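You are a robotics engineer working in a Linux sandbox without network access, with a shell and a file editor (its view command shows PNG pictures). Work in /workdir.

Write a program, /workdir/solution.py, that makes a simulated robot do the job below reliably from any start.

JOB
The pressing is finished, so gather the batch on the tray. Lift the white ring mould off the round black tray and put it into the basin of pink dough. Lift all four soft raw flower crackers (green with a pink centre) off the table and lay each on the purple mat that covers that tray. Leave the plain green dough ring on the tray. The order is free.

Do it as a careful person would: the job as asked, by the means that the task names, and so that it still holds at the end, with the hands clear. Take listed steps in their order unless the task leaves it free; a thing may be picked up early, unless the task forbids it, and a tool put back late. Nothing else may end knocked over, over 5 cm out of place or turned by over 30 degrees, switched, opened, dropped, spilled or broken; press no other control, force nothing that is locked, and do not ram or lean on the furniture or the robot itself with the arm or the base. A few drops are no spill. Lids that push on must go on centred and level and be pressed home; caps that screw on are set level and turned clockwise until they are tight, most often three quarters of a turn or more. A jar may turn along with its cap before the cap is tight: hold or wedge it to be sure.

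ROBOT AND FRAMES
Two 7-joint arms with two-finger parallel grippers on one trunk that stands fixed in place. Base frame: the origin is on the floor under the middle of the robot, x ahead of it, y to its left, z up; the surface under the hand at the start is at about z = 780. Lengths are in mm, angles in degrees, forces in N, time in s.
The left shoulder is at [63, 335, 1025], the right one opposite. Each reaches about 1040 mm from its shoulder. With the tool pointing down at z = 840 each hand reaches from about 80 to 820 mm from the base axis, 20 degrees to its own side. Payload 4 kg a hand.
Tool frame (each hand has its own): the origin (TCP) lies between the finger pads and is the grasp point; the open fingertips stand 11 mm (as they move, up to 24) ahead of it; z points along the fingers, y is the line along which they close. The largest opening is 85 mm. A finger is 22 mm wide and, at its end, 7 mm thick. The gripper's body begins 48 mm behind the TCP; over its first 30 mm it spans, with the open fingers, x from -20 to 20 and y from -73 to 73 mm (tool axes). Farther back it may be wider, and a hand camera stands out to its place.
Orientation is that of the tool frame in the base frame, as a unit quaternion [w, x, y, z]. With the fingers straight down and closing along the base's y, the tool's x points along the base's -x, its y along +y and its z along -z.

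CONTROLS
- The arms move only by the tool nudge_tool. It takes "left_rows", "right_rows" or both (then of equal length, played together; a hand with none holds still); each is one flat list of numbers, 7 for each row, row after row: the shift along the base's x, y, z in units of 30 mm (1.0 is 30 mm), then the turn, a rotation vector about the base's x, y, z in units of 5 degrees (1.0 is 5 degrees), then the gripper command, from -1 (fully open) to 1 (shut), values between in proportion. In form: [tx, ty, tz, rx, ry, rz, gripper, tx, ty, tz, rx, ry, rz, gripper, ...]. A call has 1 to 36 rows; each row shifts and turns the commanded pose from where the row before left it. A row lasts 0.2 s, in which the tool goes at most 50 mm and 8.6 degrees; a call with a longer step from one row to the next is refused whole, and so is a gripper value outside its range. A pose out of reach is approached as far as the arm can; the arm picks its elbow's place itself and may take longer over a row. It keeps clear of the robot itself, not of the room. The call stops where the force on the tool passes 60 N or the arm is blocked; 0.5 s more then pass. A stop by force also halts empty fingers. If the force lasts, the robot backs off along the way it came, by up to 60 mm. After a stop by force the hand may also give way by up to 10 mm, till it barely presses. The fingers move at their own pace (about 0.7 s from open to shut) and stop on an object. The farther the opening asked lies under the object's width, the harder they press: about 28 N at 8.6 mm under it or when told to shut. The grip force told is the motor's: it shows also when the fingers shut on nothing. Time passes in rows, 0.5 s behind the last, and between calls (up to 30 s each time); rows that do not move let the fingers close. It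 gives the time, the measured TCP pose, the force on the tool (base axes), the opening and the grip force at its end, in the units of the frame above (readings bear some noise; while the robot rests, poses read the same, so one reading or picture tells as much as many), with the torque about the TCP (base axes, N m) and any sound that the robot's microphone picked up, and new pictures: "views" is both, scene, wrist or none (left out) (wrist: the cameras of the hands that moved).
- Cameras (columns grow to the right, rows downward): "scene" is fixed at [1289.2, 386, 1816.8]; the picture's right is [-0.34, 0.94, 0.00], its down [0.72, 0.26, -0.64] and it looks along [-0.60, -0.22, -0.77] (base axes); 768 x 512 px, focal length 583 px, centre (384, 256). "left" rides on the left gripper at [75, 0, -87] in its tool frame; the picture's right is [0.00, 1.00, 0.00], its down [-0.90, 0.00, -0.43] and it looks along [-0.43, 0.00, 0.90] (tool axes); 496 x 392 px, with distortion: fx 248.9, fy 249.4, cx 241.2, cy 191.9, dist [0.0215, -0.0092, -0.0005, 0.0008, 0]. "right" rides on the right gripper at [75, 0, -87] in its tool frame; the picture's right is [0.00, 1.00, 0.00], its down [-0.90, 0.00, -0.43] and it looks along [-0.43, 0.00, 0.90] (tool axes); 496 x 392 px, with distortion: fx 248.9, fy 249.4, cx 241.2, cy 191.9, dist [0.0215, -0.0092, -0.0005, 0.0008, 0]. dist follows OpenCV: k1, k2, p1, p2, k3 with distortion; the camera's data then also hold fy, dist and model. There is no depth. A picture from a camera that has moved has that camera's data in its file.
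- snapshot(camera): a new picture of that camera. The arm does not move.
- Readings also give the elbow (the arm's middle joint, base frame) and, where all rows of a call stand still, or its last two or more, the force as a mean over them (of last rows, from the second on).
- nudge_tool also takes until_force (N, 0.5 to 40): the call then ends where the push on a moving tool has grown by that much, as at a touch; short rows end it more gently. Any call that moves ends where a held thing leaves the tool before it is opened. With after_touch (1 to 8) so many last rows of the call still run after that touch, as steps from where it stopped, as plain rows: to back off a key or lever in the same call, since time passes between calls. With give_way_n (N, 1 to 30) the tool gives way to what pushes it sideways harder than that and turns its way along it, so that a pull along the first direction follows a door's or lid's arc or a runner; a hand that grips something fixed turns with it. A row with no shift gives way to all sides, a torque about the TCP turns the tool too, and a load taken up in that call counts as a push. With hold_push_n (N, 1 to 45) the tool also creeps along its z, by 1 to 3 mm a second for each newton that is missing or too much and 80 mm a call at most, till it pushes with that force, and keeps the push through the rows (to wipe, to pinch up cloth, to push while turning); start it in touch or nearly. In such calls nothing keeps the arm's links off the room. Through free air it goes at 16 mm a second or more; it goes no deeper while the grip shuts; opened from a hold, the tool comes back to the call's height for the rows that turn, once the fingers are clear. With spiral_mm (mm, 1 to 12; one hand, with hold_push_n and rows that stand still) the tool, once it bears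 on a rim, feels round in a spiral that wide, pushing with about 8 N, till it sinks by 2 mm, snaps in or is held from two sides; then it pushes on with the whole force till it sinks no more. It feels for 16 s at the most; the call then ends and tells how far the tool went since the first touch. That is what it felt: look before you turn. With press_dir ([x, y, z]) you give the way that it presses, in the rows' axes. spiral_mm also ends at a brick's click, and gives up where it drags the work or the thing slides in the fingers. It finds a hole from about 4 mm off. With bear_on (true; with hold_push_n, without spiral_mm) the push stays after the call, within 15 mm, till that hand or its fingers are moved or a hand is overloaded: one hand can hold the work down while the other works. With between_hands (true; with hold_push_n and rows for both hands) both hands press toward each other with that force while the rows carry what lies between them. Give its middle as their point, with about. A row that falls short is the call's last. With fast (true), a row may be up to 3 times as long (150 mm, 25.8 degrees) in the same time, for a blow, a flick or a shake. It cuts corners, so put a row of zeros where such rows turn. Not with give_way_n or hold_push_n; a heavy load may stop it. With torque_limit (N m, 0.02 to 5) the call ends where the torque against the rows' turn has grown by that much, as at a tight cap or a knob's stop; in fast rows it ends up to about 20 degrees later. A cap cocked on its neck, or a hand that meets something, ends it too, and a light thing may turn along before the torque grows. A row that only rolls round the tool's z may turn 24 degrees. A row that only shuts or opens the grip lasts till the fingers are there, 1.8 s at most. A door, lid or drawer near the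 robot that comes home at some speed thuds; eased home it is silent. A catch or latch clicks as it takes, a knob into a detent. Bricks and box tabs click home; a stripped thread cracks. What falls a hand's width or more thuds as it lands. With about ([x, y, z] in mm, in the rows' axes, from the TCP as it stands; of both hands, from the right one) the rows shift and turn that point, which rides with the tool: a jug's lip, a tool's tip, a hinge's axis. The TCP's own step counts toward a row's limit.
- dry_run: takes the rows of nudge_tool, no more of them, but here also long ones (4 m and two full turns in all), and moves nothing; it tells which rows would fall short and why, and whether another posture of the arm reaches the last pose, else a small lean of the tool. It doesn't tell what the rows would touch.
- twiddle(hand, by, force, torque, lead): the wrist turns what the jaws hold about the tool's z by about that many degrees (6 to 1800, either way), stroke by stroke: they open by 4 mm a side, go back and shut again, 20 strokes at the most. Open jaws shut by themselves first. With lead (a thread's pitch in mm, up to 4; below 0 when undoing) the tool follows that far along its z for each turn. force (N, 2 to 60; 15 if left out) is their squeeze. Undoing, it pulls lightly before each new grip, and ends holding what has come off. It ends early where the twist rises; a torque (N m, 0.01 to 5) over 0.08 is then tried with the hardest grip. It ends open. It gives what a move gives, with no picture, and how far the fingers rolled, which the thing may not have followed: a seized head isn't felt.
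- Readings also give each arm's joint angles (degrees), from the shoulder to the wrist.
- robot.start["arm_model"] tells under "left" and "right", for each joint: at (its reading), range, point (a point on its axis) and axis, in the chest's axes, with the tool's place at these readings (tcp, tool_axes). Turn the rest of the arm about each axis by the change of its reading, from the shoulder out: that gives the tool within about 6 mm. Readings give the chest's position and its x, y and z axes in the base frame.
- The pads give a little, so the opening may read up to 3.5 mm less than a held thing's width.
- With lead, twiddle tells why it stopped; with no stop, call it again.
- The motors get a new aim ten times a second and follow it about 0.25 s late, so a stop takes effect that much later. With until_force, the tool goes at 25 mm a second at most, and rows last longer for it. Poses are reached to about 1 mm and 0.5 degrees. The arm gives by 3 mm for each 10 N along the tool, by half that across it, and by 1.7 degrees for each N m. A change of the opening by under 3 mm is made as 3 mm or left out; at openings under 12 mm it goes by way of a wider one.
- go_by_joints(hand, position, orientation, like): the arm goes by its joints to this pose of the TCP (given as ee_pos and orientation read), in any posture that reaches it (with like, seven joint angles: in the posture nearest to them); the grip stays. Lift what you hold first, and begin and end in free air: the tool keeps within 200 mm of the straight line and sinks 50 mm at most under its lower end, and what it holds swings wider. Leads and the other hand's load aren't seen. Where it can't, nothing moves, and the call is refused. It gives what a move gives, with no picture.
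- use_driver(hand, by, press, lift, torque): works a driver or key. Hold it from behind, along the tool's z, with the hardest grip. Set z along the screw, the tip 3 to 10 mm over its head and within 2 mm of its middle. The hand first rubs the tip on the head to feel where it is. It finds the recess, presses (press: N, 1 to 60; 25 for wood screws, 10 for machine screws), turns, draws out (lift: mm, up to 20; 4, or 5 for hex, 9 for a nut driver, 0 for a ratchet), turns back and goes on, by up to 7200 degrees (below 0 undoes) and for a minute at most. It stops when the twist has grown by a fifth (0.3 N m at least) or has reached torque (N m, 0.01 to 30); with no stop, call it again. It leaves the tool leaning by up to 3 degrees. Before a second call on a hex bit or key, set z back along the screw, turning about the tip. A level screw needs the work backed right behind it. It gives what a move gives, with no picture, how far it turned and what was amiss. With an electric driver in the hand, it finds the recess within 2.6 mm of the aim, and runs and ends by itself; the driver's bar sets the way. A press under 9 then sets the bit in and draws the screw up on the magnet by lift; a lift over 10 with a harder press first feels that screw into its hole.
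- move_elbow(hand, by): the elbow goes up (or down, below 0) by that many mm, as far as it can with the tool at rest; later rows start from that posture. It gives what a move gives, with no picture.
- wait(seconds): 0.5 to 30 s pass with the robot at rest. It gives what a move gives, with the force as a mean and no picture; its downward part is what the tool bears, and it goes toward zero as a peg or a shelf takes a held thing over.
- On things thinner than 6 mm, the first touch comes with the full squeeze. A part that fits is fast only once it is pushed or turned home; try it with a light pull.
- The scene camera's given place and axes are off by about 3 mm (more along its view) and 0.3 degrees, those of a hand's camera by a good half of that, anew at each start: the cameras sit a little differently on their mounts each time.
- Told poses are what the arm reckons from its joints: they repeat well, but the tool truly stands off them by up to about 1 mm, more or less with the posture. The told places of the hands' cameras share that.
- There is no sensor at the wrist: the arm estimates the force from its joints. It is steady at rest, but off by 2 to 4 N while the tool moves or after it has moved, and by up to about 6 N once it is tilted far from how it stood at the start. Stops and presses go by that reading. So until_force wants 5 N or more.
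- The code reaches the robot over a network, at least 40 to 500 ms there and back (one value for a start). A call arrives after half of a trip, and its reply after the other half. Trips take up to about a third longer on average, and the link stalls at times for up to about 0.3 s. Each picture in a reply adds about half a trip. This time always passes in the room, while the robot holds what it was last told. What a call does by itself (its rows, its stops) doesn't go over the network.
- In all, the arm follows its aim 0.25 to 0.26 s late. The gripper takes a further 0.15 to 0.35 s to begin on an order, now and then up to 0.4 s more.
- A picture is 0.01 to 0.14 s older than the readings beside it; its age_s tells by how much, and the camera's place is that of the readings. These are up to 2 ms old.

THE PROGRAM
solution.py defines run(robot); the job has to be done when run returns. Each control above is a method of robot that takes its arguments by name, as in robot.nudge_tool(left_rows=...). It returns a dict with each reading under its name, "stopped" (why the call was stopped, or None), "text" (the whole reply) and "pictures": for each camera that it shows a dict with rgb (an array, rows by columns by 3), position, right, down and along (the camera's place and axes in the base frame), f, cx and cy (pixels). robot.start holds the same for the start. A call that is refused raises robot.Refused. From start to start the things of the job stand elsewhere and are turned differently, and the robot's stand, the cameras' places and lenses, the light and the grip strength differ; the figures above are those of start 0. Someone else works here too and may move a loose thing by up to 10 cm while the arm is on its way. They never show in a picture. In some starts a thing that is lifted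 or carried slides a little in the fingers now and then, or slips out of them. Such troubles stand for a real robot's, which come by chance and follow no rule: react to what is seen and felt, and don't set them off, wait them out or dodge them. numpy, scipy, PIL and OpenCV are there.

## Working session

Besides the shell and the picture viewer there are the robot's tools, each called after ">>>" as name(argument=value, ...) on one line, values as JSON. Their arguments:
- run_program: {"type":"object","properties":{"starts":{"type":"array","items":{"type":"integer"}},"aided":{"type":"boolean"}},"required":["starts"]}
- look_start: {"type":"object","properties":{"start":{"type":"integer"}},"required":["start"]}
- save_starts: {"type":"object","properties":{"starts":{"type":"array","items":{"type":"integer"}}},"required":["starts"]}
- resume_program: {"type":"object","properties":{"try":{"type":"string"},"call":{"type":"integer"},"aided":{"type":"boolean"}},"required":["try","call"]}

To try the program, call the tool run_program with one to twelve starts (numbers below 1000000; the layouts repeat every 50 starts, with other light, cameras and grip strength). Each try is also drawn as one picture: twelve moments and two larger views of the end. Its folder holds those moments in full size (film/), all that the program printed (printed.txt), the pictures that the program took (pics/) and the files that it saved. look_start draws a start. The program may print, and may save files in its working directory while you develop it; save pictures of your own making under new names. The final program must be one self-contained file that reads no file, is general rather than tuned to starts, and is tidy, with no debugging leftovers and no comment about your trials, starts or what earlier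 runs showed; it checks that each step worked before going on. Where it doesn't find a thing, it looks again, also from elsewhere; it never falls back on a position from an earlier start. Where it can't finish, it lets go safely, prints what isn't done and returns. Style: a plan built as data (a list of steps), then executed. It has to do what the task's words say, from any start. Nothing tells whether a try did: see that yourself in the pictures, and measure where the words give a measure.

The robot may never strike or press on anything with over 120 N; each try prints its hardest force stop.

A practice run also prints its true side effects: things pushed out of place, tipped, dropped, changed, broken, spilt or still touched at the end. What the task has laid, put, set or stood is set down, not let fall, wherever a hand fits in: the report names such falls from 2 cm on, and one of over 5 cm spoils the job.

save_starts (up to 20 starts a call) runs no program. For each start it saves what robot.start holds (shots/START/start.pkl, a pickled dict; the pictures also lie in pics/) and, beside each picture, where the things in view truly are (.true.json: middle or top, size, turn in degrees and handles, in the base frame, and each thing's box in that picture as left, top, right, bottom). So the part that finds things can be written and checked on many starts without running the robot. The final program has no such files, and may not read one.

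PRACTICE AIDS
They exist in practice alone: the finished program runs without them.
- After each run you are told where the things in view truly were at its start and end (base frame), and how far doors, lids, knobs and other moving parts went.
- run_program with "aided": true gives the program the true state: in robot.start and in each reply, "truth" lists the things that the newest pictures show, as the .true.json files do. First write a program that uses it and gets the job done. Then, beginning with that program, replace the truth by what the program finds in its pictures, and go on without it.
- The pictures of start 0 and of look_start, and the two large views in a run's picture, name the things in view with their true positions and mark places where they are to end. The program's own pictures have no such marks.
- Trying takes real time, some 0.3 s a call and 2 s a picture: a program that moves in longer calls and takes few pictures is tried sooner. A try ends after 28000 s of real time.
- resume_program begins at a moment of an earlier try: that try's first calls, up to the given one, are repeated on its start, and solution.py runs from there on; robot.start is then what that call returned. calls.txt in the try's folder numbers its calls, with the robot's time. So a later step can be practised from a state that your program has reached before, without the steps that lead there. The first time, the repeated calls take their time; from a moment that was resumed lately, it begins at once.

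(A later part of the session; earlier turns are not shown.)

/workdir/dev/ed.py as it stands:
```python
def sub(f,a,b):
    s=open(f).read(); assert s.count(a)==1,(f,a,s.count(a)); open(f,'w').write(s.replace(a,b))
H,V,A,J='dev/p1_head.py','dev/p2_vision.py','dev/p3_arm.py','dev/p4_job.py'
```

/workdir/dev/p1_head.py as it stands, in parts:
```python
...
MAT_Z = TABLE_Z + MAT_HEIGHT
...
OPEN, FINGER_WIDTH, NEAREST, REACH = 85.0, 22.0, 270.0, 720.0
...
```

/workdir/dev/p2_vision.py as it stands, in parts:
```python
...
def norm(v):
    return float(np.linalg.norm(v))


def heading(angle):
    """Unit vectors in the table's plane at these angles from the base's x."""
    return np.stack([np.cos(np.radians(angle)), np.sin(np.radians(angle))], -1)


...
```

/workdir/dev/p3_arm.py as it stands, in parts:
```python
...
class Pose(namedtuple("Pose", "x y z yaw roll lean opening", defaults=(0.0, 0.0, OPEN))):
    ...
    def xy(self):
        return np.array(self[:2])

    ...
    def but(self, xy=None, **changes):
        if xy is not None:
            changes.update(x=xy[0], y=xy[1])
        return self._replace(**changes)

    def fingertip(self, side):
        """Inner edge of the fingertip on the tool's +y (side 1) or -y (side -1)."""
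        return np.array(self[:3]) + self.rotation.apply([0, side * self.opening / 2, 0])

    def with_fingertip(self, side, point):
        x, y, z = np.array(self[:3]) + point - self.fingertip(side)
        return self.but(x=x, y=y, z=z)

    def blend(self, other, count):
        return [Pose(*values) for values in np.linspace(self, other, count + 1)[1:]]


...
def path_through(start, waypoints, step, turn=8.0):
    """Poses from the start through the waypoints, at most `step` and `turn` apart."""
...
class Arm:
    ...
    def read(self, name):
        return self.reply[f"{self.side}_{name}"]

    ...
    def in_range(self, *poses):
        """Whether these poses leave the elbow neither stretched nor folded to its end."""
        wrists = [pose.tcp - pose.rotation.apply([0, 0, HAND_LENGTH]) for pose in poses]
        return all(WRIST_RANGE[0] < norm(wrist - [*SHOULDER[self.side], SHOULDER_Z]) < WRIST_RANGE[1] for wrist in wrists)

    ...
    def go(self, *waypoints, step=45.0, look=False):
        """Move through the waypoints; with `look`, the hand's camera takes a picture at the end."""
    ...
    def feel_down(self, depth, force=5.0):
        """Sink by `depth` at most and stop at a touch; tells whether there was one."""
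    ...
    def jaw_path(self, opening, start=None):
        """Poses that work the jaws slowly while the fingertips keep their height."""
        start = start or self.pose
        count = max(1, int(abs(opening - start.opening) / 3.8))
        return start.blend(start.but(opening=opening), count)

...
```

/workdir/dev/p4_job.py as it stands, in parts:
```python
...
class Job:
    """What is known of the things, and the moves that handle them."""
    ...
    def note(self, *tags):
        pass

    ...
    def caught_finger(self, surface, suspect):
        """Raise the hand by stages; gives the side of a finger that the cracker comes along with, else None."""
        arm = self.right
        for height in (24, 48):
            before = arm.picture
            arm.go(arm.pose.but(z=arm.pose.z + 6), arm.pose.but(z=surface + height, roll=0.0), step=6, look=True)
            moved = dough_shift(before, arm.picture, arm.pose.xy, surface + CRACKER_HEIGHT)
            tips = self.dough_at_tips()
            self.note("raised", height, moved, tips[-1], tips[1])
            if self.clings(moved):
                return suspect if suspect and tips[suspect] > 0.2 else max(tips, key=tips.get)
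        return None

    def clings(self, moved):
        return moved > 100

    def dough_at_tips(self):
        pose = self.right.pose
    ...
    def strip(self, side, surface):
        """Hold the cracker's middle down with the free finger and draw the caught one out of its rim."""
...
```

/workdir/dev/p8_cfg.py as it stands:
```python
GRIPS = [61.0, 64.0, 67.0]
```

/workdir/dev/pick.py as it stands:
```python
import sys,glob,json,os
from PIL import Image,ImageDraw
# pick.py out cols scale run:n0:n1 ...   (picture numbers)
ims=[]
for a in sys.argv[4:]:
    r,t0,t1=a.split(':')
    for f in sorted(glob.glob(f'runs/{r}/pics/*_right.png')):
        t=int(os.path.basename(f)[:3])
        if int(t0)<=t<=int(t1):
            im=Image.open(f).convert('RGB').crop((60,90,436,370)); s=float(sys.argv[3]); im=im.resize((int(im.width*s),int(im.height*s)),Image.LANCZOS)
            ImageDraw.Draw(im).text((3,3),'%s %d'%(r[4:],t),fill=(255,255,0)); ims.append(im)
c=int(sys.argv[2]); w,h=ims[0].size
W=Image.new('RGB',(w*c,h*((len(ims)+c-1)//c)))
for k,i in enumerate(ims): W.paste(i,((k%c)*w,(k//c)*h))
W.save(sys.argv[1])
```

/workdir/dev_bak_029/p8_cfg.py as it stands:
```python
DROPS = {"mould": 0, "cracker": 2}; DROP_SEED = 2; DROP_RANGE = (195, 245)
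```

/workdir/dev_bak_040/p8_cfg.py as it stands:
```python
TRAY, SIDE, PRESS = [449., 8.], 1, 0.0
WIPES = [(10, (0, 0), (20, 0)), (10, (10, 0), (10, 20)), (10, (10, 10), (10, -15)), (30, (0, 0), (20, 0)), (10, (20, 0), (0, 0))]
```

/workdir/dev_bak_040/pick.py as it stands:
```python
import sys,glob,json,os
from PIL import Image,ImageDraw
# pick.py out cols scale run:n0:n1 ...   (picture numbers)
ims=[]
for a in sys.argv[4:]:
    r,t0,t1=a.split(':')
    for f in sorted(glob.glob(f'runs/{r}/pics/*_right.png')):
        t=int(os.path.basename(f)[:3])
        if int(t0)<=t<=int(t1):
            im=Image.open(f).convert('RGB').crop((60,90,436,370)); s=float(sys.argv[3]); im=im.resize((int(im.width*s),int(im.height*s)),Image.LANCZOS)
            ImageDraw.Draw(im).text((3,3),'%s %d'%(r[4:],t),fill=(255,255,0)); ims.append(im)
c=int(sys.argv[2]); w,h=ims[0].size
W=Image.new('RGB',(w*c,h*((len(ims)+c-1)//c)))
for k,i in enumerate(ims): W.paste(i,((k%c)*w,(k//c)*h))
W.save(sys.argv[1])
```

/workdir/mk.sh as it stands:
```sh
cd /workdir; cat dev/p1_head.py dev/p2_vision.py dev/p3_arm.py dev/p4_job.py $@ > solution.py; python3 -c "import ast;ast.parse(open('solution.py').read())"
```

View /workdir/v/w1.png

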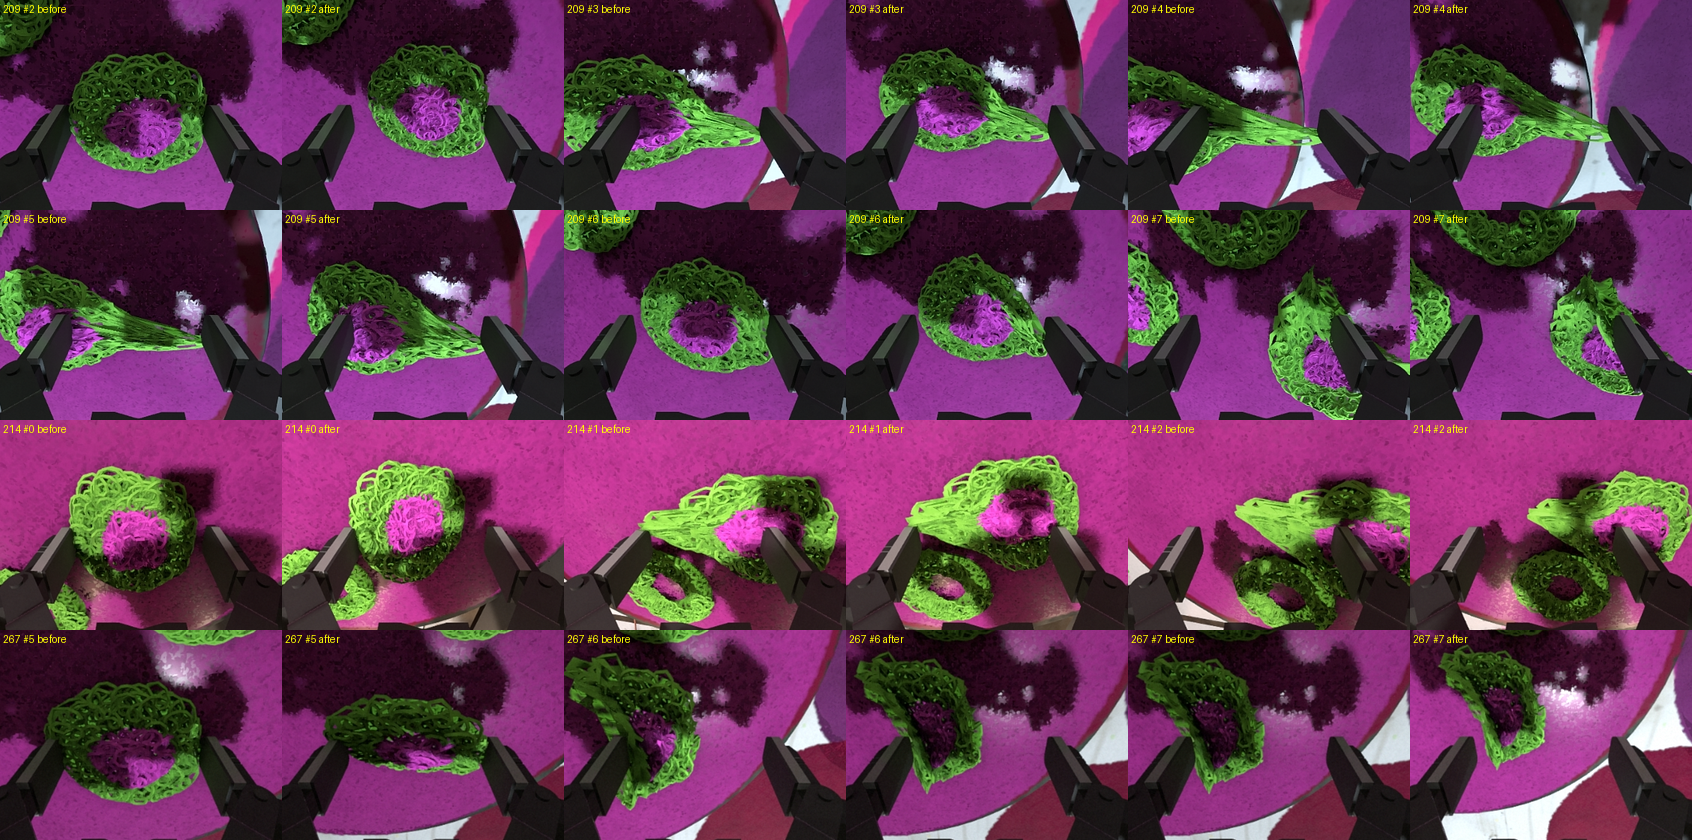

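```bash
cd /workdir; for s in 209 214 267; do echo $s; grep "^  open" runs/047_start$s/log.txt | head -3| while read a b t r; do grep -m1 " $t\.[0-9] s\| $((t-1))\.[5-9] s" runs/047_start$s/calls.txt | tr '\n' ';'; done; echo; done
cat > dev/p8_exp.py <<'E'


def run(robot):
    job = Job(robot); arm = job.right
    arm.pose = arm.pose.but(yaw=arm.pose.yaw % 360, opening=OPEN)
    if arm.pose.yaw < 95: arm.pose = arm.pose.but(yaw=arm.pose.yaw + 360)
    job.tray = arm.pose.xy.copy()
    surface = MAT_Z
    arm.go(arm.pose, look=True); job.note("start")
    side = job.caught_finger(surface, None)
    for move, a, b in MOVES:
        job.note("MOVE", move, a, b, side)
        caught = np.array([*arm.pose.fingertip(side)[:2], surface + 12])
        level = arm.pose.with_fingertip(side, caught)
        away = np.array([*heading(level.yaw + 90) * side, 0])
        if move == "strip":
            tilted = level.but(roll=-20 * side).with_fingertip(side, caught)
            pressed = level.but(opening=a).with_fingertip(side, caught).but(z=surface + 7.5)
            swing = [pose.with_fingertip(side, caught) for pose in level.blend(tilted, 4) + arm.jaw_path(a, tilted)]
            arm.go(*path_through(arm.pose, [level], 6), *swing, *swing[-1].blend(pressed, 6), step=12)
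            drawn = pressed.but(opening=a + b)
            arm.go(*[pose.with_fingertip(-side, pressed.fingertip(-side)) for pose in pressed.blend(drawn, int(b / 4))], look=True)
            tip = arm.pose.fingertip(side) + [0, 0, 5]
            tilted = arm.pose.but(roll=-20 * side).with_fingertip(side, tip)
            arm.go(*[pose.with_fingertip(side, tip) for pose in arm.pose.blend(tilted, 5) + arm.jaw_path(OPEN, tilted)], step=12, look=True)
        elif move == "roll":
            tilted = level.but(roll=-a * side).with_fingertip(side, caught)
            if not arm.in_range(tilted): job.note("norange"); continue
            arm.go(*path_through(arm.pose, [level], 6), *[pose.with_fingertip(side, caught) for pose in level.blend(tilted, 10)], step=12, look=True)
            arm.go(tilted.with_fingertip(side, caught + b * away + [0, 0, 4]), step=3, look=True)
            tip = arm.pose.fingertip(side)
            arm.go(*[pose.with_fingertip(side, tip) for pose in arm.pose.blend(arm.pose.but(roll=-10 * side), 8)], step=12, look=True)
        elif move == "yaw":
            caught[2] = surface + 7
            tilted = level.but(roll=-15 * side).with_fingertip(side, caught)
            turned = tilted.but(yaw=tilted.yaw + a)
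            arm.go(*path_through(arm.pose, [tilted], 6), *[pose.with_fingertip(side, caught) for pose in tilted.blend(turned, 16)], step=12, look=True)
            arm.go(turned.with_fingertip(side, caught + b * away), step=3, look=True)
            tip = arm.pose.fingertip(side)
            arm.go(*[pose.with_fingertip(side, tip) for pose in arm.pose.blend(tilted, 14)], step=12, look=True)
        job.note("done")
        tip = arm.pose.fingertip(side); tip[2] = surface + 26
        arm.go(arm.pose.but(roll=0.0).with_fingertip(side, tip), step=6, look=True); job.note("up")
        T = [t for t in arm.reply["truth"] if t["name"] == "raw flower cracker"]
        if min(T, key=lambda t: norm(np.array(t["centre"]) - np.array(arm.pose[:3])))["top_z"] < surface + 21: break
E
echo 'MOVES = [("strip", 34, 20), ("roll", 42, 18), ("yaw", 80, 18), ("yaw", -80, 18), ("roll", 42, 18)]' > dev/p8_cfg.py
sh mk.sh dev/p9_dev.py dev/p8_cfg.py dev/p8_exp.py
```

```text
209
46 108.3 s nudge_tool;64 146.0 s nudge_tool;115 270.8 s nudge_tool;
214
62 143.4 s nudge_tool;90 208.0 s nudge_tool;115 255.9 s nudge_tool;
267
52 100.8 s nudge_tool;70 131.7 s nudge_tool;93 173.4 s nudge_tool;
```

>>> resume_program(try="047_start209", call=64, aided=true)

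```text
start 209: the program ran to its end; ended at 192 s after 14 calls; force stops 0; side effects: raw is still touched; picture: runs/048_start209/film.png
truly, at the start (base frame, mm): ring mould middle [399.0, -71.0, 842.0], turned 134.0 degrees; pink dough basin middle [783.0, 450.0, 863.0], turned -90.0 degrees; raw flower cracker middle [352.0, -335.0, 784.0]; round tray top top [449.0, 8.0, 832.0], turned -90.0 degrees; raw flower cracker middle [361.0, -449.0, 784.0]; raw flower cracker middle [485.0, -306.0, 785.0]; raw flower cracker middle [500.0, -449.0, 784.0]; green dough ring middle [436.0, 142.0, 839.0]; net mat middle [441.0, 3.0, 835.0], its own corners [[300.0, 143.0, 835.0], [304.0, -135.0, 835.0], [563.0, -150.0, 835.0], [579.0, 142.0, 835.0]], 100% lying open; net mat middle [448.0, 8.0, 834.0], its own corners [[318.0, 157.0, 834.0], [297.0, -124.0, 834.0], [578.0, -142.0, 834.0], [583.0, 154.0, 834.0]], 100% lying open; net mat middle [453.0, 12.0, 833.0], its own corners [[311.0, 158.0, 833.0], [320.0, -143.0, 833.0], [595.0, -134.0, 833.0], [585.0, 166.0, 833.0]], 100% lying open; round footed tray middle [449.0, 8.0, 806.0], turned -90.0 degrees; pink dough plunger middle [392.0, 409.0, 815.0], turned 16.0 degrees
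truly, at the end (base frame, mm): ring mould middle [847.0, 493.0, 793.0], turned 134.0 degrees; pink dough basin middle [783.0, 450.0, 863.0], turned -90.0 degrees; raw flower cracker middle [582.0, 15.0, 862.0]; round tray top top [449.0, 8.0, 832.0], turned -90.0 degrees; raw flower cracker middle [361.0, -449.0, 784.0]; raw flower cracker middle [365.0, 53.0, 841.0]; raw flower cracker middle [500.0, -449.0, 784.0]; net mat middle [453.0, 11.0, 833.0], its own corners [[310.0, 157.0, 833.0], [321.0, -145.0, 833.0], [596.0, -135.0, 833.0], [584.0, 166.0, 833.0]], 100% lying open; net mat middle [448.0, 7.0, 834.0], its own corners [[318.0, 155.0, 834.0], [297.0, -126.0, 834.0], [579.0, -143.0, 834.0], [582.0, 154.0, 834.0]], 100% lying open; round footed tray middle [449.0, 8.0, 806.0], turned -90.0 degrees; net mat middle [440.0, 0.0, 835.0], its own corners [[299.0, 139.0, 835.0], [303.0, -138.0, 835.0], [563.0, -153.0, 835.0], [578.0, 140.0, 835.0]], 100% lying open; green dough ring middle [435.0, 139.0, 839.0]; net mat middle [869.0, 57.0, 781.0], its own corners [[730.0, 207.0, 781.0], [706.0, -68.0, 781.0], [1033.0, -65.0, 781.0], [1017.0, 194.0, 781.0]], 100% lying open; packing strap offcut middle [562.0, 336.0, 780.0], its own corners [[465.0, 319.0, 780.0], [459.0, 302.0, 780.0], [664.0, 355.0, 780.0], [660.0, 369.0, 780.0]], 100% lying open; net mat middle [877.0, 30.0, 782.0], its own corners [[735.0, 176.0, 782.0], [744.0, -126.0, 782.0], [1006.0, -129.0, 781.0], [1010.0, 185.0, 782.0]], 100% lying open; pink dough plunger middle [392.0, 409.0, 815.0], turned 16.0 degrees
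```

>>> resume_program(try="036_start209", call=64, aided=true)

```text
start 209: the program ran to its end; ended at 213 s after 22 calls; force stops 0; side effects: raw is still touched; picture: runs/049_start209/film.png
truly, at the start (base frame, mm): ring mould middle [399.0, -71.0, 842.0], turned 134.0 degrees; pink dough basin middle [783.0, 450.0, 863.0], turned -90.0 degrees; raw flower cracker middle [352.0, -335.0, 784.0]; round tray top top [449.0, 8.0, 832.0], turned -90.0 degrees; raw flower cracker middle [361.0, -449.0, 784.0]; raw flower cracker middle [485.0, -306.0, 785.0]; raw flower cracker middle [500.0, -449.0, 784.0]; green dough ring middle [436.0, 142.0, 839.0]; net mat middle [441.0, 3.0, 835.0], its own corners [[300.0, 143.0, 835.0], [304.0, -135.0, 835.0], [563.0, -150.0, 835.0], [579.0, 142.0, 835.0]], 100% lying open; net mat middle [448.0, 8.0, 834.0], its own corners [[318.0, 157.0, 834.0], [297.0, -124.0, 834.0], [578.0, -142.0, 834.0], [583.0, 154.0, 834.0]], 100% lying open; net mat middle [453.0, 12.0, 833.0], its own corners [[311.0, 158.0, 833.0], [320.0, -143.0, 833.0], [595.0, -134.0, 833.0], [585.0, 166.0, 833.0]], 100% lying open; round footed tray middle [449.0, 8.0, 806.0], turned -90.0 degrees; pink dough plunger middle [392.0, 409.0, 815.0], turned 16.0 degrees
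truly, at the end (base frame, mm): ring mould middle [848.0, 493.0, 793.0], turned 133.0 degrees; pink dough basin middle [783.0, 450.0, 863.0], turned -90.0 degrees; raw flower cracker middle [436.0, 70.0, 845.0]; round tray top top [449.0, 8.0, 832.0], turned -90.0 degrees; raw flower cracker middle [361.0, -449.0, 784.0]; raw flower cracker middle [358.0, 45.0, 841.0]; raw flower cracker middle [500.0, -449.0, 784.0]; net mat middle [450.0, 10.0, 833.0], its own corners [[305.0, 154.0, 833.0], [319.0, -148.0, 833.0], [594.0, -135.0, 833.0], [579.0, 166.0, 833.0]], 100% lying open; net mat middle [445.0, 5.0, 834.0], its own corners [[313.0, 153.0, 834.0], [295.0, -129.0, 834.0], [577.0, -143.0, 834.0], [577.0, 154.0, 834.0]], 100% lying open; net mat middle [438.0, 0.0, 835.0], its own corners [[295.0, 137.0, 835.0], [303.0, -140.0, 835.0], [563.0, -151.0, 835.0], [574.0, 142.0, 835.0]], 100% lying open; round footed tray middle [449.0, 8.0, 806.0], turned -90.0 degrees; green dough ring middle [425.0, 140.0, 839.0]; green dough paddle middle [366.0, 626.0, 932.0], turned 121.0 degrees; pink dough plunger middle [392.0, 409.0, 815.0], turned 16.0 degrees; pink dough press middle [388.0, 423.0, 813.0], turned 16.0 degrees; packing strap offcut middle [562.0, 336.0, 780.0], its own corners [[465.0, 319.0, 780.0], [459.0, 302.0, 780.0], [664.0, 355.0, 780.0], [660.0, 369.0, 780.0]], 100% lying open
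```

```bash
cd /workdir; for d in runs/04[89]_*; do echo $d; grep -v jaws $d/log.txt| sed 's/; w.*tipz//'; tail -3 $d/printed.txt; done; python3 dev/pick.py v/w1.png 7 0.62 048_start209:0:999 049_start209:0:999
```

```text
runs/048_start209
  start    t 147   838.8 | z 840 top 848 rel 1.2 d 7 6 r 9
  raised   t 149 24 1283.00 0.00 1.00  859.9 | z 847 top 862 rel -12.9 d 7 10 r 12
  MOVE     t 149 strip 34 20 1  859.9 | z 847 top 862 rel -12.9 d 7 10 r 12
  done     t 163   862.7 | z 842 top 849 rel -20.7 d 18 -2 r 28
  up       t 165   861.2 | z 846 top 866 rel -15.2 d 17 -2 r 25
  MOVE     t 165 roll 42 18 1  861.2 | z 846 top 866 rel -15.2 d 17 -2 r 25
  norange  t 165   861.2 | z 846 top 866 rel -15.2 d 17 -2 r 25
  MOVE     t 165 yaw 80 18 1  861.2 | z 846 top 866 rel -15.2 d 17 -2 r 25
  done     t 176   853.2 | z 843 top 853 rel -10.2 d 26 1 r 49
  up       t 177   861.7 | z 849 top 865 rel -12.7 d 26 3 r 49
  MOVE     t 177 yaw -80 18 1  861.7 | z 849 top 865 rel -12.7 d 26 3 r 49
  done     t 189   852.8 | z 845 top 858 rel -7.8 d 31 6 r 70
  up       t 192   860.9 | z 862 top 878 rel 1.1 d 33 1 r 66
  MOVE     t 192 roll 42 18 1  860.9 | z 862 top 878 rel 1.1 d 33 1 r 66
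  norange  t 192   860.9 | z 862 top 878 rel 1.1 d 33 1 r 66
runs/049_start209
  start    t 150   838.5 | z 841 top 849 rel 2.5 d -7 5 r 9
  raised   t 152 24 2479.00 0.00 1.00  860.2 | z 850 top 864 rel -10.2 d -1 3 r 3
  MOVE     t 152 strip 34 20 1  860.2 | z 850 top 864 rel -10.2 d -1 3 r 3
  done     t 164   862.8 | z 842 top 849 rel -20.8 d 3 -6 r 17
  up       t 165   861.7 | z 846 top 863 rel -15.7 d 2 -3 r 18
  MOVE     t 165 roll 42 18 1  861.7 | z 846 top 863 rel -15.7 d 2 -3 r 18
  done     t 174   859.3 | z 844 top 856 rel -15.3 d 5 -6 r 33
  up       t 176   861.4 | z 846 top 866 rel -15.4 d 5 -7 r 32
  MOVE     t 176 yaw 80 18 1  861.4 | z 846 top 866 rel -15.4 d 5 -7 r 32
  done     t 187   854.2 | z 841 top 849 rel -13.2 d 29 -4 r 61
  up       t 188   862.1 | z 848 top 867 rel -14.1 d 30 -5 r 59
  MOVE     t 188 yaw -80 18 1  862.1 | z 848 top 867 rel -14.1 d 30 -5 r 59
  done     t 199   853.7 | z 841 top 848 rel -12.7 d 24 -7 r 73
  up       t 201   861.9 | z 853 top 874 rel -8.9 d 29 -4 r 76
  MOVE     t 201 roll 42 18 1  861.9 | z 853 top 874 rel -8.9 d 29 -4 r 76
  done     t 212   860.6 | z 848 top 866 rel -12.6 d 39 -24 r 78
  up       t 213   861.3 | z 846 top 875 rel -15.3 d 33 -25 r 73
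```

View /workdir/v/w1.png

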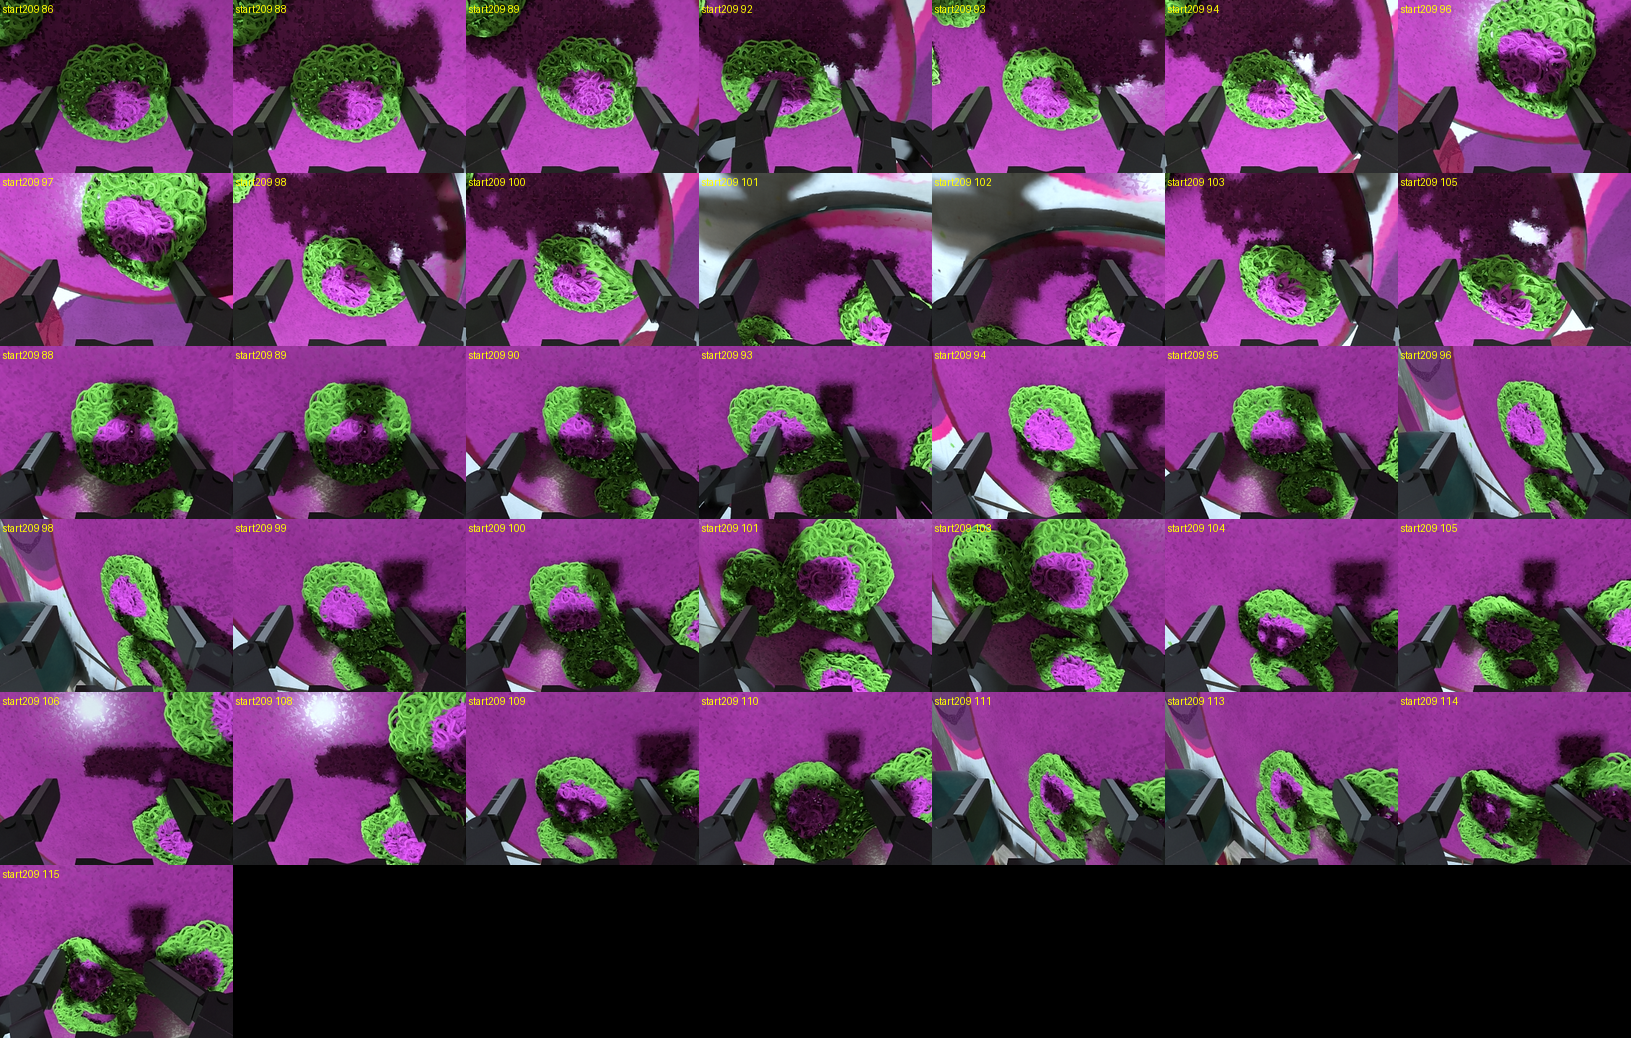

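```bash
cd /workdir; python3 - <<'E'
s=open('dev/p8_exp.py').read()
s=s.replace('''        job.note("done")''','''        elif move == "rub":
            tilted = level.but(roll=-a * side).with_fingertip(side, caught)
            arm.go(*path_through(arm.pose, [tilted], 6), step=6)
            arm.feel_down(16)
            low = arm.pose.but(z=arm.pose.z - b)
            job.note("touch", arm.pose.fingertip(side)[2])
            arm.go(low, *[low.but(low.xy + 5 * heading(t)) for t in range(0, 721, 45)], low, step=6, look=True)
            job.note("rubbed", arm.read("wrist_force"))
        job.note("done")''')
open('dev/p8_exp.py','w').write(s)
E
echo 'MOVES = [("rub", 3, 3), ("rub", 25, 3), ("rub", 3, 6), ("rub", 25, 6)]' > dev/p8_cfg.py
sh mk.sh dev/p9_dev.py dev/p8_cfg.py dev/p8_exp.py
```

```text
(no output)
```

>>> resume_program(try="047_start209", call=64, aided=true)

```text
start 209: the program ran to its end; ended at 193 s after 18 calls; force stops 0; side effects: raw is still touched; picture: runs/050_start209/film.png
truly, at the start (base frame, mm): ring mould middle [399.0, -71.0, 842.0], turned 134.0 degrees; pink dough basin middle [783.0, 450.0, 863.0], turned -90.0 degrees; raw flower cracker middle [352.0, -335.0, 784.0]; round tray top top [449.0, 8.0, 832.0], turned -90.0 degrees; raw flower cracker middle [361.0, -449.0, 784.0]; raw flower cracker middle [485.0, -306.0, 785.0]; raw flower cracker middle [500.0, -449.0, 784.0]; green dough ring middle [436.0, 142.0, 839.0]; net mat middle [441.0, 3.0, 835.0], its own corners [[300.0, 143.0, 835.0], [304.0, -135.0, 835.0], [563.0, -150.0, 835.0], [579.0, 142.0, 835.0]], 100% lying open; net mat middle [448.0, 8.0, 834.0], its own corners [[318.0, 157.0, 834.0], [297.0, -124.0, 834.0], [578.0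, -142.0, 834.0], [583.0, 154.0, 834.0]], 100% lying open; net mat middle [453.0, 12.0, 833.0], its own corners [[311.0, 158.0, 833.0], [320.0, -143.0, 833.0], [595.0, -134.0, 833.0], [585.0, 166.0, 833.0]], 100% lying open; round footed tray middle [449.0, 8.0, 806.0], turned -90.0 degrees; pink dough plunger middle [392.0, 409.0, 815.0], turned 16.0 degrees
truly, at the end (base frame, mm): ring mould middle [847.0, 493.0, 793.0], turned 134.0 degrees; pink dough basin middle [783.0, 450.0, 863.0], turned -90.0 degrees; raw flower cracker middle [523.0, 27.0, 848.0]; round tray top top [449.0, 8.0, 832.0], turned -90.0 degrees; raw flower cracker middle [361.0, -449.0, 784.0]; raw flower cracker middle [370.0, 54.0, 841.0]; raw flower cracker middle [500.0, -449.0, 784.0]; net mat middle [458.0, 11.0, 833.0], its own corners [[316.0, 157.0, 833.0], [325.0, -145.0, 833.0], [600.0, -136.0, 833.0], [590.0, 165.0, 833.0]], 100% lying open; net mat middle [453.0, 6.0, 834.0], its own corners [[324.0, 156.0, 834.0], [301.0, -126.0, 834.0], [584.0, -144.0, 834.0], [588.0, 153.0, 834.0]], 100% lying open; round footed tray middle [449.0, 8.0, 806.0], turned -90.0 degrees; net mat middle [445.0, 0.0, 835.0], its own corners [[305.0, 140.0, 835.0], [307.0, -138.0, 835.0], [568.0, -153.0, 835.0], [584.0, 139.0, 835.0]], 100% lying open; green dough ring middle [441.0, 139.0, 839.0]; green dough paddle middle [366.0, 626.0, 932.0], turned 121.0 degrees; packing strap offcut middle [562.0, 336.0, 780.0], its own corners [[465.0, 319.0, 780.0], [459.0, 302.0, 780.0], [664.0, 355.0, 780.0], [660.0, 369.0, 780.0]], 100% lying open; pink dough plunger middle [392.0, 409.0, 815.0], turned 16.0 degrees; pink dough press middle [388.0, 423.0, 813.0], turned 16.0 degrees
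```

>>> resume_program(try="036_start209", call=64, aided=true)

```text
start 209: the program ran to its end; ended at 195 s after 18 calls; force stops 0; side effects: raw is still touched; picture: runs/051_start209/film.png
truly, at the start (base frame, mm): ring mould middle [399.0, -71.0, 842.0], turned 134.0 degrees; pink dough basin middle [783.0, 450.0, 863.0], turned -90.0 degrees; raw flower cracker middle [352.0, -335.0, 784.0]; round tray top top [449.0, 8.0, 832.0], turned -90.0 degrees; raw flower cracker middle [361.0, -449.0, 784.0]; raw flower cracker middle [485.0, -306.0, 785.0]; raw flower cracker middle [500.0, -449.0, 784.0]; green dough ring middle [436.0, 142.0, 839.0]; net mat middle [441.0, 3.0, 835.0], its own corners [[300.0, 143.0, 835.0], [304.0, -135.0, 835.0], [563.0, -150.0, 835.0], [579.0, 142.0, 835.0]], 100% lying open; net mat middle [448.0, 8.0, 834.0], its own corners [[318.0, 157.0, 834.0], [297.0, -124.0, 834.0], [578.0, -142.0, 834.0], [583.0, 154.0, 834.0]], 100% lying open; net mat middle [453.0, 12.0, 833.0], its own corners [[311.0, 158.0, 833.0], [320.0, -143.0, 833.0], [595.0, -134.0, 833.0], [585.0, 166.0, 833.0]], 100% lying open; round footed tray middle [449.0, 8.0, 806.0], turned -90.0 degrees; pink dough plunger middle [392.0, 409.0, 815.0], turned 16.0 degrees
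truly, at the end (base frame, mm): ring mould middle [848.0, 493.0, 793.0], turned 133.0 degrees; pink dough basin middle [783.0, 450.0, 863.0], turned -90.0 degrees; raw flower cracker middle [520.0, 58.0, 848.0]; round tray top top [449.0, 8.0, 832.0], turned -90.0 degrees; raw flower cracker middle [361.0, -449.0, 784.0]; raw flower cracker middle [378.0, 48.0, 841.0]; raw flower cracker middle [500.0, -449.0, 784.0]; net mat middle [468.0, 10.0, 833.0], its own corners [[327.0, 157.0, 833.0], [334.0, -145.0, 833.0], [609.0, -138.0, 833.0], [602.0, 163.0, 833.0]], 100% lying open; net mat middle [463.0, 5.0, 834.0], its own corners [[335.0, 156.0, 834.0], [310.0, -125.0, 834.0], [592.0, -146.0, 834.0], [599.0, 150.0, 834.0]], 100% lying open; net mat middle [456.0, 0.0, 835.0], its own corners [[317.0, 141.0, 835.0], [318.0, -137.0, 835.0], [578.0, -154.0, 835.0], [596.0, 139.0, 835.0]], 100% lying open; round footed tray middle [449.0, 8.0, 806.0], turned -90.0 degrees; green dough ring middle [453.0, 139.0, 839.0]; green dough paddle middle [366.0, 626.0, 932.0], turned 121.0 degrees; packing strap offcut middle [562.0, 336.0, 780.0], its own corners [[465.0, 319.0, 780.0], [459.0, 302.0, 780.0], [664.0, 355.0, 780.0], [660.0, 369.0, 780.0]], 100% lying open; pink dough plunger middle [392.0, 409.0, 815.0], turned 16.0 degrees; pink dough press middle [388.0, 423.0, 813.0], turned 16.0 degrees
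```

```bash
cd /workdir; for d in runs/05[01]_*; do echo $d; grep -v "jaws\|done" $d/log.txt| sed 's/; w.*tipz//'; tail -3 $d/printed.txt; done
```

```text
runs/050_start209
  start    t 147   838.8 | z 840 top 848 rel 1.2 d 7 6 r 9
  raised   t 149 24 1241.00 0.00 1.00  859.7 | z 847 top 862 rel -12.7 d 8 9 r 12
  MOVE     t 149 rub 3 3 1  859.7 | z 847 top 862 rel -12.7 d 8 9 r 12
  touch    t 153 836.02 | mould [847.0, 493.0, 793.0]
  rubbed   t 158 [1.1, -2.1, 4.8]  837.4 | z 841 top 849 rel 3.6 d 8 7 r 13
  up       t 160   861.6 | z 850 top 867 rel -11.6 d 8 8 r 12
  MOVE     t 160 rub 25 3 1  861.6 | z 850 top 867 rel -11.6 d 8 8 r 12
  touch    t 164 837.78 | mould [847.0, 493.0, 793.0]
  rubbed   t 169 [0.9, -1.5, 5.0]  855.1 | z 841 top 849 rel -14.1 d 21 5 r 24
  up       t 170   861.3 | z 849 top 865 rel -12.3 d 21 8 r 23
  MOVE     t 170 rub 3 6 1  861.3 | z 849 top 865 rel -12.3 d 21 8 r 23
  touch    t 174 835.72 | mould [847.0, 493.0, 793.0]
  rubbed   t 179 [1.9, -1.5, 6.8]  836.9 | z 841 top 849 rel 4.1 d 15 7 r 19
  up       t 181   861.8 | z 852 top 873 rel -9.8 d 15 9 r 18
  MOVE     t 181 rub 25 6 1  861.8 | z 852 top 873 rel -9.8 d 15 9 r 18
  touch    t 185 838.11 | mould [847.0, 493.0, 793.0]
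  rubbed   t 190 [1.0, -0.1, 4.8]  853.3 | z 842 top 851 rel -11.3 d 6 1 r 10
  up       t 192   861.4 | z 848 top 867 rel -13.4 d 21 -2 r 21
runs/051_start209
  start    t 150   838.5 | z 841 top 849 rel 2.5 d -7 5 r 9
  raised   t 152 24 2479.00 0.00 1.00  860.2 | z 850 top 864 rel -10.2 d -1 3 r 3
  MOVE     t 152 rub 3 3 1  860.2 | z 850 top 864 rel -10.2 d -1 3 r 3
  touch    t 156 835.72 | mould [848.0, 493.0, 793.0]
  rubbed   t 160 [1.4, -2.3, 4.1]  837.0 | z 841 top 850 rel 4.0 d 5 -1 r 4
  up       t 162   861.3 | z 851 top 873 rel -10.3 d 5 1 r 6
  MOVE     t 162 rub 25 3 1  861.3 | z 851 top 873 rel -10.3 d 5 1 r 6
  touch    t 167 837.57 | mould [848.0, 493.0, 793.0]
  rubbed   t 171 [1.5, -0.6, 2.8]  854.2 | z 841 top 851 rel -13.2 d 5 -4 r 4
  up       t 173   861.2 | z 850 top 871 rel -11.2 d 5 3 r 7
  MOVE     t 173 rub 3 6 1  861.2 | z 850 top 871 rel -11.2 d 5 3 r 7
  touch    t 177 836.12 | mould [848.0, 493.0, 793.0]
  rubbed   t 182 [0.1, -2.3, 6.5]  835.5 | z 841 top 849 rel 5.5 d 8 -2 r 6
  up       t 184   861.9 | z 849 top 865 rel -12.9 d 8 2 r 8
  MOVE     t 184 rub 25 6 1  861.9 | z 849 top 865 rel -12.9 d 8 2 r 8
  touch    t 188 837.57 | mould [848.0, 493.0, 793.0]
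  rubbed   t 193 [2.2, -0.5, 3.1]  851.2 | z 840 top 849 rel -11.2 d 8 -7 r 8
  up       t 194   862.0 | z 848 top 864 rel -14.0 d 8 1 r 9
```

```bash
cd /workdir; python3 - <<'E'
s=open('dev/p8_exp.py').read()
s=s.replace('''        job.note("done")''','''        elif move == "clap":
            caught[2] = surface + a
            level = arm.pose.with_fingertip(side, caught)
            tilted = level.but(roll=-15 * side).with_fingertip(side, caught)
            swing = [pose.with_fingertip(side, caught) for pose in level.blend(tilted, 4) + arm.jaw_path(14, tilted)]
            shut = swing[-1].but(opening=0.0).with_fingertip(side, caught)
            arm.go(*path_through(arm.pose, [level], 6), *swing, *[shut] * 6, step=12, look=True)
            job.note("shut")
            arm.go(*[pose.with_fingertip(side, caught) for pose in [swing[-1]] * 3 + swing[::-1]], step=12, look=True)
        elif move == "snap":
            tilted = level.but(roll=-20 * side).with_fingertip(side, caught)
            pressed = level.but(opening=a).with_fingertip(side, caught).but(z=surface + b)
            swing = [pose.with_fingertip(side, caught) for pose in level.blend(tilted, 4) + arm.jaw_path(a, tilted)]
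            arm.go(*path_through(arm.pose, [level], 6), *swing, *swing[-1].blend(pressed, 6), step=12, look=True)
            wide = pressed.but(opening=a + 35)
            arm.go(wide, wide, wide, look=True)
            tip = arm.pose.fingertip(side) + [0, 0, 5]
            tilted = arm.pose.but(roll=-20 * side).with_fingertip(side, tip)
            arm.go(*[pose.with_fingertip(side, tip) for pose in arm.pose.blend(tilted, 5) + arm.jaw_path(OPEN, tilted)], step=12)
        job.note("done")''',1)
open('dev/p8_exp.py','w').write(s)
E
echo 'MOVES = [("clap", 22, 0), ("clap", 14, 0), ("snap", 22, 3), ("clap", 14, 0)]' > dev/p8_cfg.py
sh mk.sh dev/p9_dev.py dev/p8_cfg.py dev/p8_exp.py
```

```text
(no output)
```

>>> resume_program(try="047_start209", call=64, aided=true)

```text
start 209: the program ran to its end; ended at 207 s after 15 calls; force stops 0; side effects: none; picture: runs/052_start209/film.png
truly, at the start (base frame, mm): ring mould middle [399.0, -71.0, 842.0], turned 134.0 degrees; pink dough basin middle [783.0, 450.0, 863.0], turned -90.0 degrees; raw flower cracker middle [352.0, -335.0, 784.0]; round tray top top [449.0, 8.0, 832.0], turned -90.0 degrees; raw flower cracker middle [361.0, -449.0, 784.0]; raw flower cracker middle [485.0, -306.0, 785.0]; raw flower cracker middle [500.0, -449.0, 784.0]; green dough ring middle [436.0, 142.0, 839.0]; net mat middle [441.0, 3.0, 835.0], its own corners [[300.0, 143.0, 835.0], [304.0, -135.0, 835.0], [563.0, -150.0, 835.0], [579.0, 142.0, 835.0]], 100% lying open; net mat middle [448.0, 8.0, 834.0], its own corners [[318.0, 157.0, 834.0], [297.0, -124.0, 834.0], [578.0, -142.0, 834.0], [583.0, 154.0, 834.0]], 100% lying open; net mat middle [453.0, 12.0, 833.0], its own corners [[311.0,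 158.0, 833.0], [320.0, -143.0, 833.0], [595.0, -134.0, 833.0], [585.0, 166.0, 833.0]], 100% lying open; round footed tray middle [449.0, 8.0, 806.0], turned -90.0 degrees; pink dough plunger middle [392.0, 409.0, 815.0], turned 16.0 degrees
truly, at the end (base frame, mm): ring mould middle [847.0, 493.0, 793.0], turned 134.0 degrees; pink dough basin middle [783.0, 450.0, 863.0], turned -90.0 degrees; raw flower cracker middle [462.0, 57.0, 841.0]; round tray top top [449.0, 8.0, 832.0], turned -90.0 degrees; raw flower cracker middle [361.0, -449.0, 784.0]; raw flower cracker middle [365.0, 53.0, 841.0]; raw flower cracker middle [500.0, -449.0, 784.0]; net mat middle [453.0, 11.0, 833.0], its own corners [[310.0, 156.0, 833.0], [321.0, -146.0, 833.0], [596.0, -135.0, 833.0], [584.0, 166.0, 833.0]], 100% lying open; net mat middle [448.0, 7.0, 834.0], its own corners [[318.0, 155.0, 834.0], [297.0, -126.0, 834.0], [580.0, -143.0, 834.0], [582.0, 154.0, 834.0]], 100% lying open; round footed tray middle [449.0, 8.0, 806.0], turned -90.0 degrees; net mat middle [440.0, 0.0, 835.0], its own corners [[300.0, 139.0, 835.0], [303.0, -139.0, 835.0], [564.0, -153.0, 835.0], [578.0, 140.0, 835.0]], 100% lying open; green dough ring middle [436.0, 139.0, 839.0]; green dough paddle middle [366.0, 626.0, 932.0], turned 121.0 degrees; packing strap offcut middle [562.0, 336.0, 780.0], its own corners [[465.0, 319.0, 780.0], [459.0, 302.0, 780.0], [664.0, 355.0, 780.0], [660.0, 369.0, 780.0]], 100% lying open; pink dough plunger middle [392.0, 409.0, 815.0], turned 16.0 degrees; pink dough press middle [388.0, 423.0, 813.0], turned 16.0 degrees
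```

>>> resume_program(try="036_start209", call=64, aided=true)

```text
start 209: the program ran to its end; ended at 210 s after 15 calls; force stops 0; side effects: raw is still touched; picture: runs/053_start209/film.png
truly, at the start (base frame, mm): ring mould middle [399.0, -71.0, 842.0], turned 134.0 degrees; pink dough basin middle [783.0, 450.0, 863.0], turned -90.0 degrees; raw flower cracker middle [352.0, -335.0, 784.0]; round tray top top [449.0, 8.0, 832.0], turned -90.0 degrees; raw flower cracker middle [361.0, -449.0, 784.0]; raw flower cracker middle [485.0, -306.0, 785.0]; raw flower cracker middle [500.0, -449.0, 784.0]; green dough ring middle [436.0, 142.0, 839.0]; net mat middle [441.0, 3.0, 835.0], its own corners [[300.0, 143.0, 835.0], [304.0, -135.0, 835.0], [563.0, -150.0, 835.0], [579.0, 142.0, 835.0]], 100% lying open; net mat middle [448.0, 8.0, 834.0], its own corners [[318.0, 157.0, 834.0], [297.0, -124.0, 834.0], [578.0, -142.0, 834.0], [583.0, 154.0, 834.0]], 100% lying open; net mat middle [453.0, 12.0, 833.0], its own corners [[311.0, 158.0, 833.0], [320.0, -143.0, 833.0], [595.0, -134.0, 833.0], [585.0, 166.0, 833.0]], 100% lying open; round footed tray middle [449.0, 8.0, 806.0], turned -90.0 degrees; pink dough plunger middle [392.0, 409.0, 815.0], turned 16.0 degrees
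truly, at the end (base frame, mm): ring mould middle [848.0, 493.0, 793.0], turned 133.0 degrees; pink dough basin middle [783.0, 450.0, 863.0], turned -90.0 degrees; raw flower cracker middle [498.0, 85.0, 847.0]; round tray top top [449.0, 8.0, 832.0], turned -90.0 degrees; raw flower cracker middle [361.0, -449.0, 784.0]; raw flower cracker middle [363.0, 48.0, 841.0]; raw flower cracker middle [500.0, -449.0, 784.0]; net mat middle [454.0, 11.0, 833.0], its own corners [[311.0, 156.0, 833.0], [323.0, -146.0, 833.0], [598.0, -134.0, 833.0], [585.0, 166.0, 833.0]], 100% lying open; net mat middle [450.0, 7.0, 834.0], its own corners [[319.0, 155.0, 834.0], [298.0, -126.0, 834.0], [581.0, -142.0, 834.0], [583.0, 154.0, 834.0]], 100% lying open; round footed tray middle [449.0, 8.0, 806.0], turned -90.0 degrees; net mat middle [442.0, 2.0, 835.0], its own corners [[301.0, 140.0, 835.0], [306.0, -138.0, 835.0], [567.0, -150.0, 835.0], [580.0, 143.0, 835.0]], 100% lying open; green dough ring middle [437.0, 141.0, 839.0]; green dough paddle middle [366.0, 626.0, 932.0], turned 121.0 degrees; packing strap offcut middle [562.0, 336.0, 780.0], its own corners [[465.0, 319.0, 780.0], [459.0, 302.0, 780.0], [664.0, 355.0, 780.0], [660.0, 369.0, 780.0]], 100% lying open; pink dough plunger middle [392.0, 409.0, 815.0], turned 16.0 degrees; pink dough press middle [388.0, 423.0, 813.0], turned 16.0 degrees
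```

```bash
cd /workdir; for d in runs/05[23]_*; do echo $d; grep -v "jaws\|done\|start\|raised" $d/log.txt| sed 's/gf.*tipz//'; tail -3 $d/printed.txt; done
```

```text
runs/052_start209
  MOVE     t 149 clap 22 0 1 ; w 85.1  859.9 | z 847 top 862 rel -12.9 d 7 10 r 12
  shut     t 156  ; w 0.0  857.4 | z 875 top 911 rel 17.6 d 17 -39 r 18
  up       t 164  ; w 85.1  861.8 | z 848 top 866 rel -13.8 d 32 -24 r 40
  MOVE     t 164 clap 14 0 1 ; w 85.1  861.8 | z 848 top 866 rel -13.8 d 32 -24 r 40
  shut     t 171  ; w 0.0  849.7 | z 843 top 853 rel -6.7 d 30 -35 r 31
  up       t 178  ; w 85.1  862.4 | z 845 top 863 rel -17.4 d 37 -35 r 50
  MOVE     t 178 snap 22 3 1 ; w 85.1  862.4 | z 845 top 863 rel -17.4 d 37 -35 r 50
  up       t 192  ; w 85.1  861.1 | z 845 top 862 rel -16.1 d 39 -35 r 43
  MOVE     t 192 clap 14 0 1 ; w 85.1  861.1 | z 845 top 862 rel -16.1 d 39 -35 r 43
  shut     t 199  ; w 0.0  849.3 | z 842 top 851 rel -7.3 d 29 -32 r 41
  up       t 207  ; w 85.1  862.1 | z 841 top 850 rel -21.1 d -9 -81 r 64
runs/053_start209
  MOVE     t 152 clap 22 0 1 ; w 85.1  860.2 | z 850 top 864 rel -10.2 d -1 3 r 3
  shut     t 159  ; w 0.0  857.7 | z 845 top 860 rel -12.7 d 16 -39 r 16
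  up       t 166  ; w 85.5  861.7 | z 849 top 867 rel -12.7 d 12 -2 r 12
  MOVE     t 166 clap 14 0 1 ; w 85.5  861.7 | z 849 top 867 rel -12.7 d 12 -2 r 12
  shut     t 173  ; w 0.0  849.5 | z 844 top 852 rel -5.5 d 36 -31 r 37
  up       t 181  ; w 85.1  861.4 | z 847 top 862 rel -14.4 d 37 14 r 40
  MOVE     t 181 snap 22 3 1 ; w 85.1  861.4 | z 847 top 862 rel -14.4 d 37 14 r 40
  up       t 194  ; w 85.1  862.4 | z 848 top 864 rel -14.4 d 35 2 r 40
  MOVE     t 194 clap 14 0 1 ; w 85.1  862.4 | z 848 top 864 rel -14.4 d 35 2 r 40
  shut     t 202  ; w 0.0  849.5 | z 842 top 852 rel -7.5 d 38 -41 r 42
  up       t 209  ; w 86.1  861.7 | z 847 top 865 rel -14.7 d 38 2 r 43
```

```bash
cd /workdir; cat > dev/p8_exp.py <<'E'


def run(robot):
    job = Job(robot); arm = job.right
    arm.pose = arm.pose.but(yaw=arm.pose.yaw % 360, opening=OPEN)
    if arm.pose.yaw < 95: arm.pose = arm.pose.but(yaw=arm.pose.yaw + 360)
    job.tray = arm.pose.xy.copy()
    surface = MAT_Z
    arm.go(arm.pose, look=True); job.note("start")
    side = job.caught_finger(surface, None)
    for k in ORDER:
        job.strip(side * k, surface)
        if job.caught_finger(surface, None) is None: break
E
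echo 'ORDER = [1, -1, 1, -1, 1, -1, 1, -1, 1]' > dev/p8_cfg.py
python3 - <<'E'
exec(open('dev/ed.py').read())
sub(J,'''        for height in (24, 48):
''','''        for height, least in ((24, 400), (48, 150)):
''')
sub(J,'''            if self.clings(moved):
''','''            if moved > least:
''')
sub(J,'''    def clings(self, moved):
        return moved > 100

''','')
E
sh mk.sh dev/p9_dev.py dev/p8_cfg.py dev/p8_exp.py
```

```text
(no output)
```

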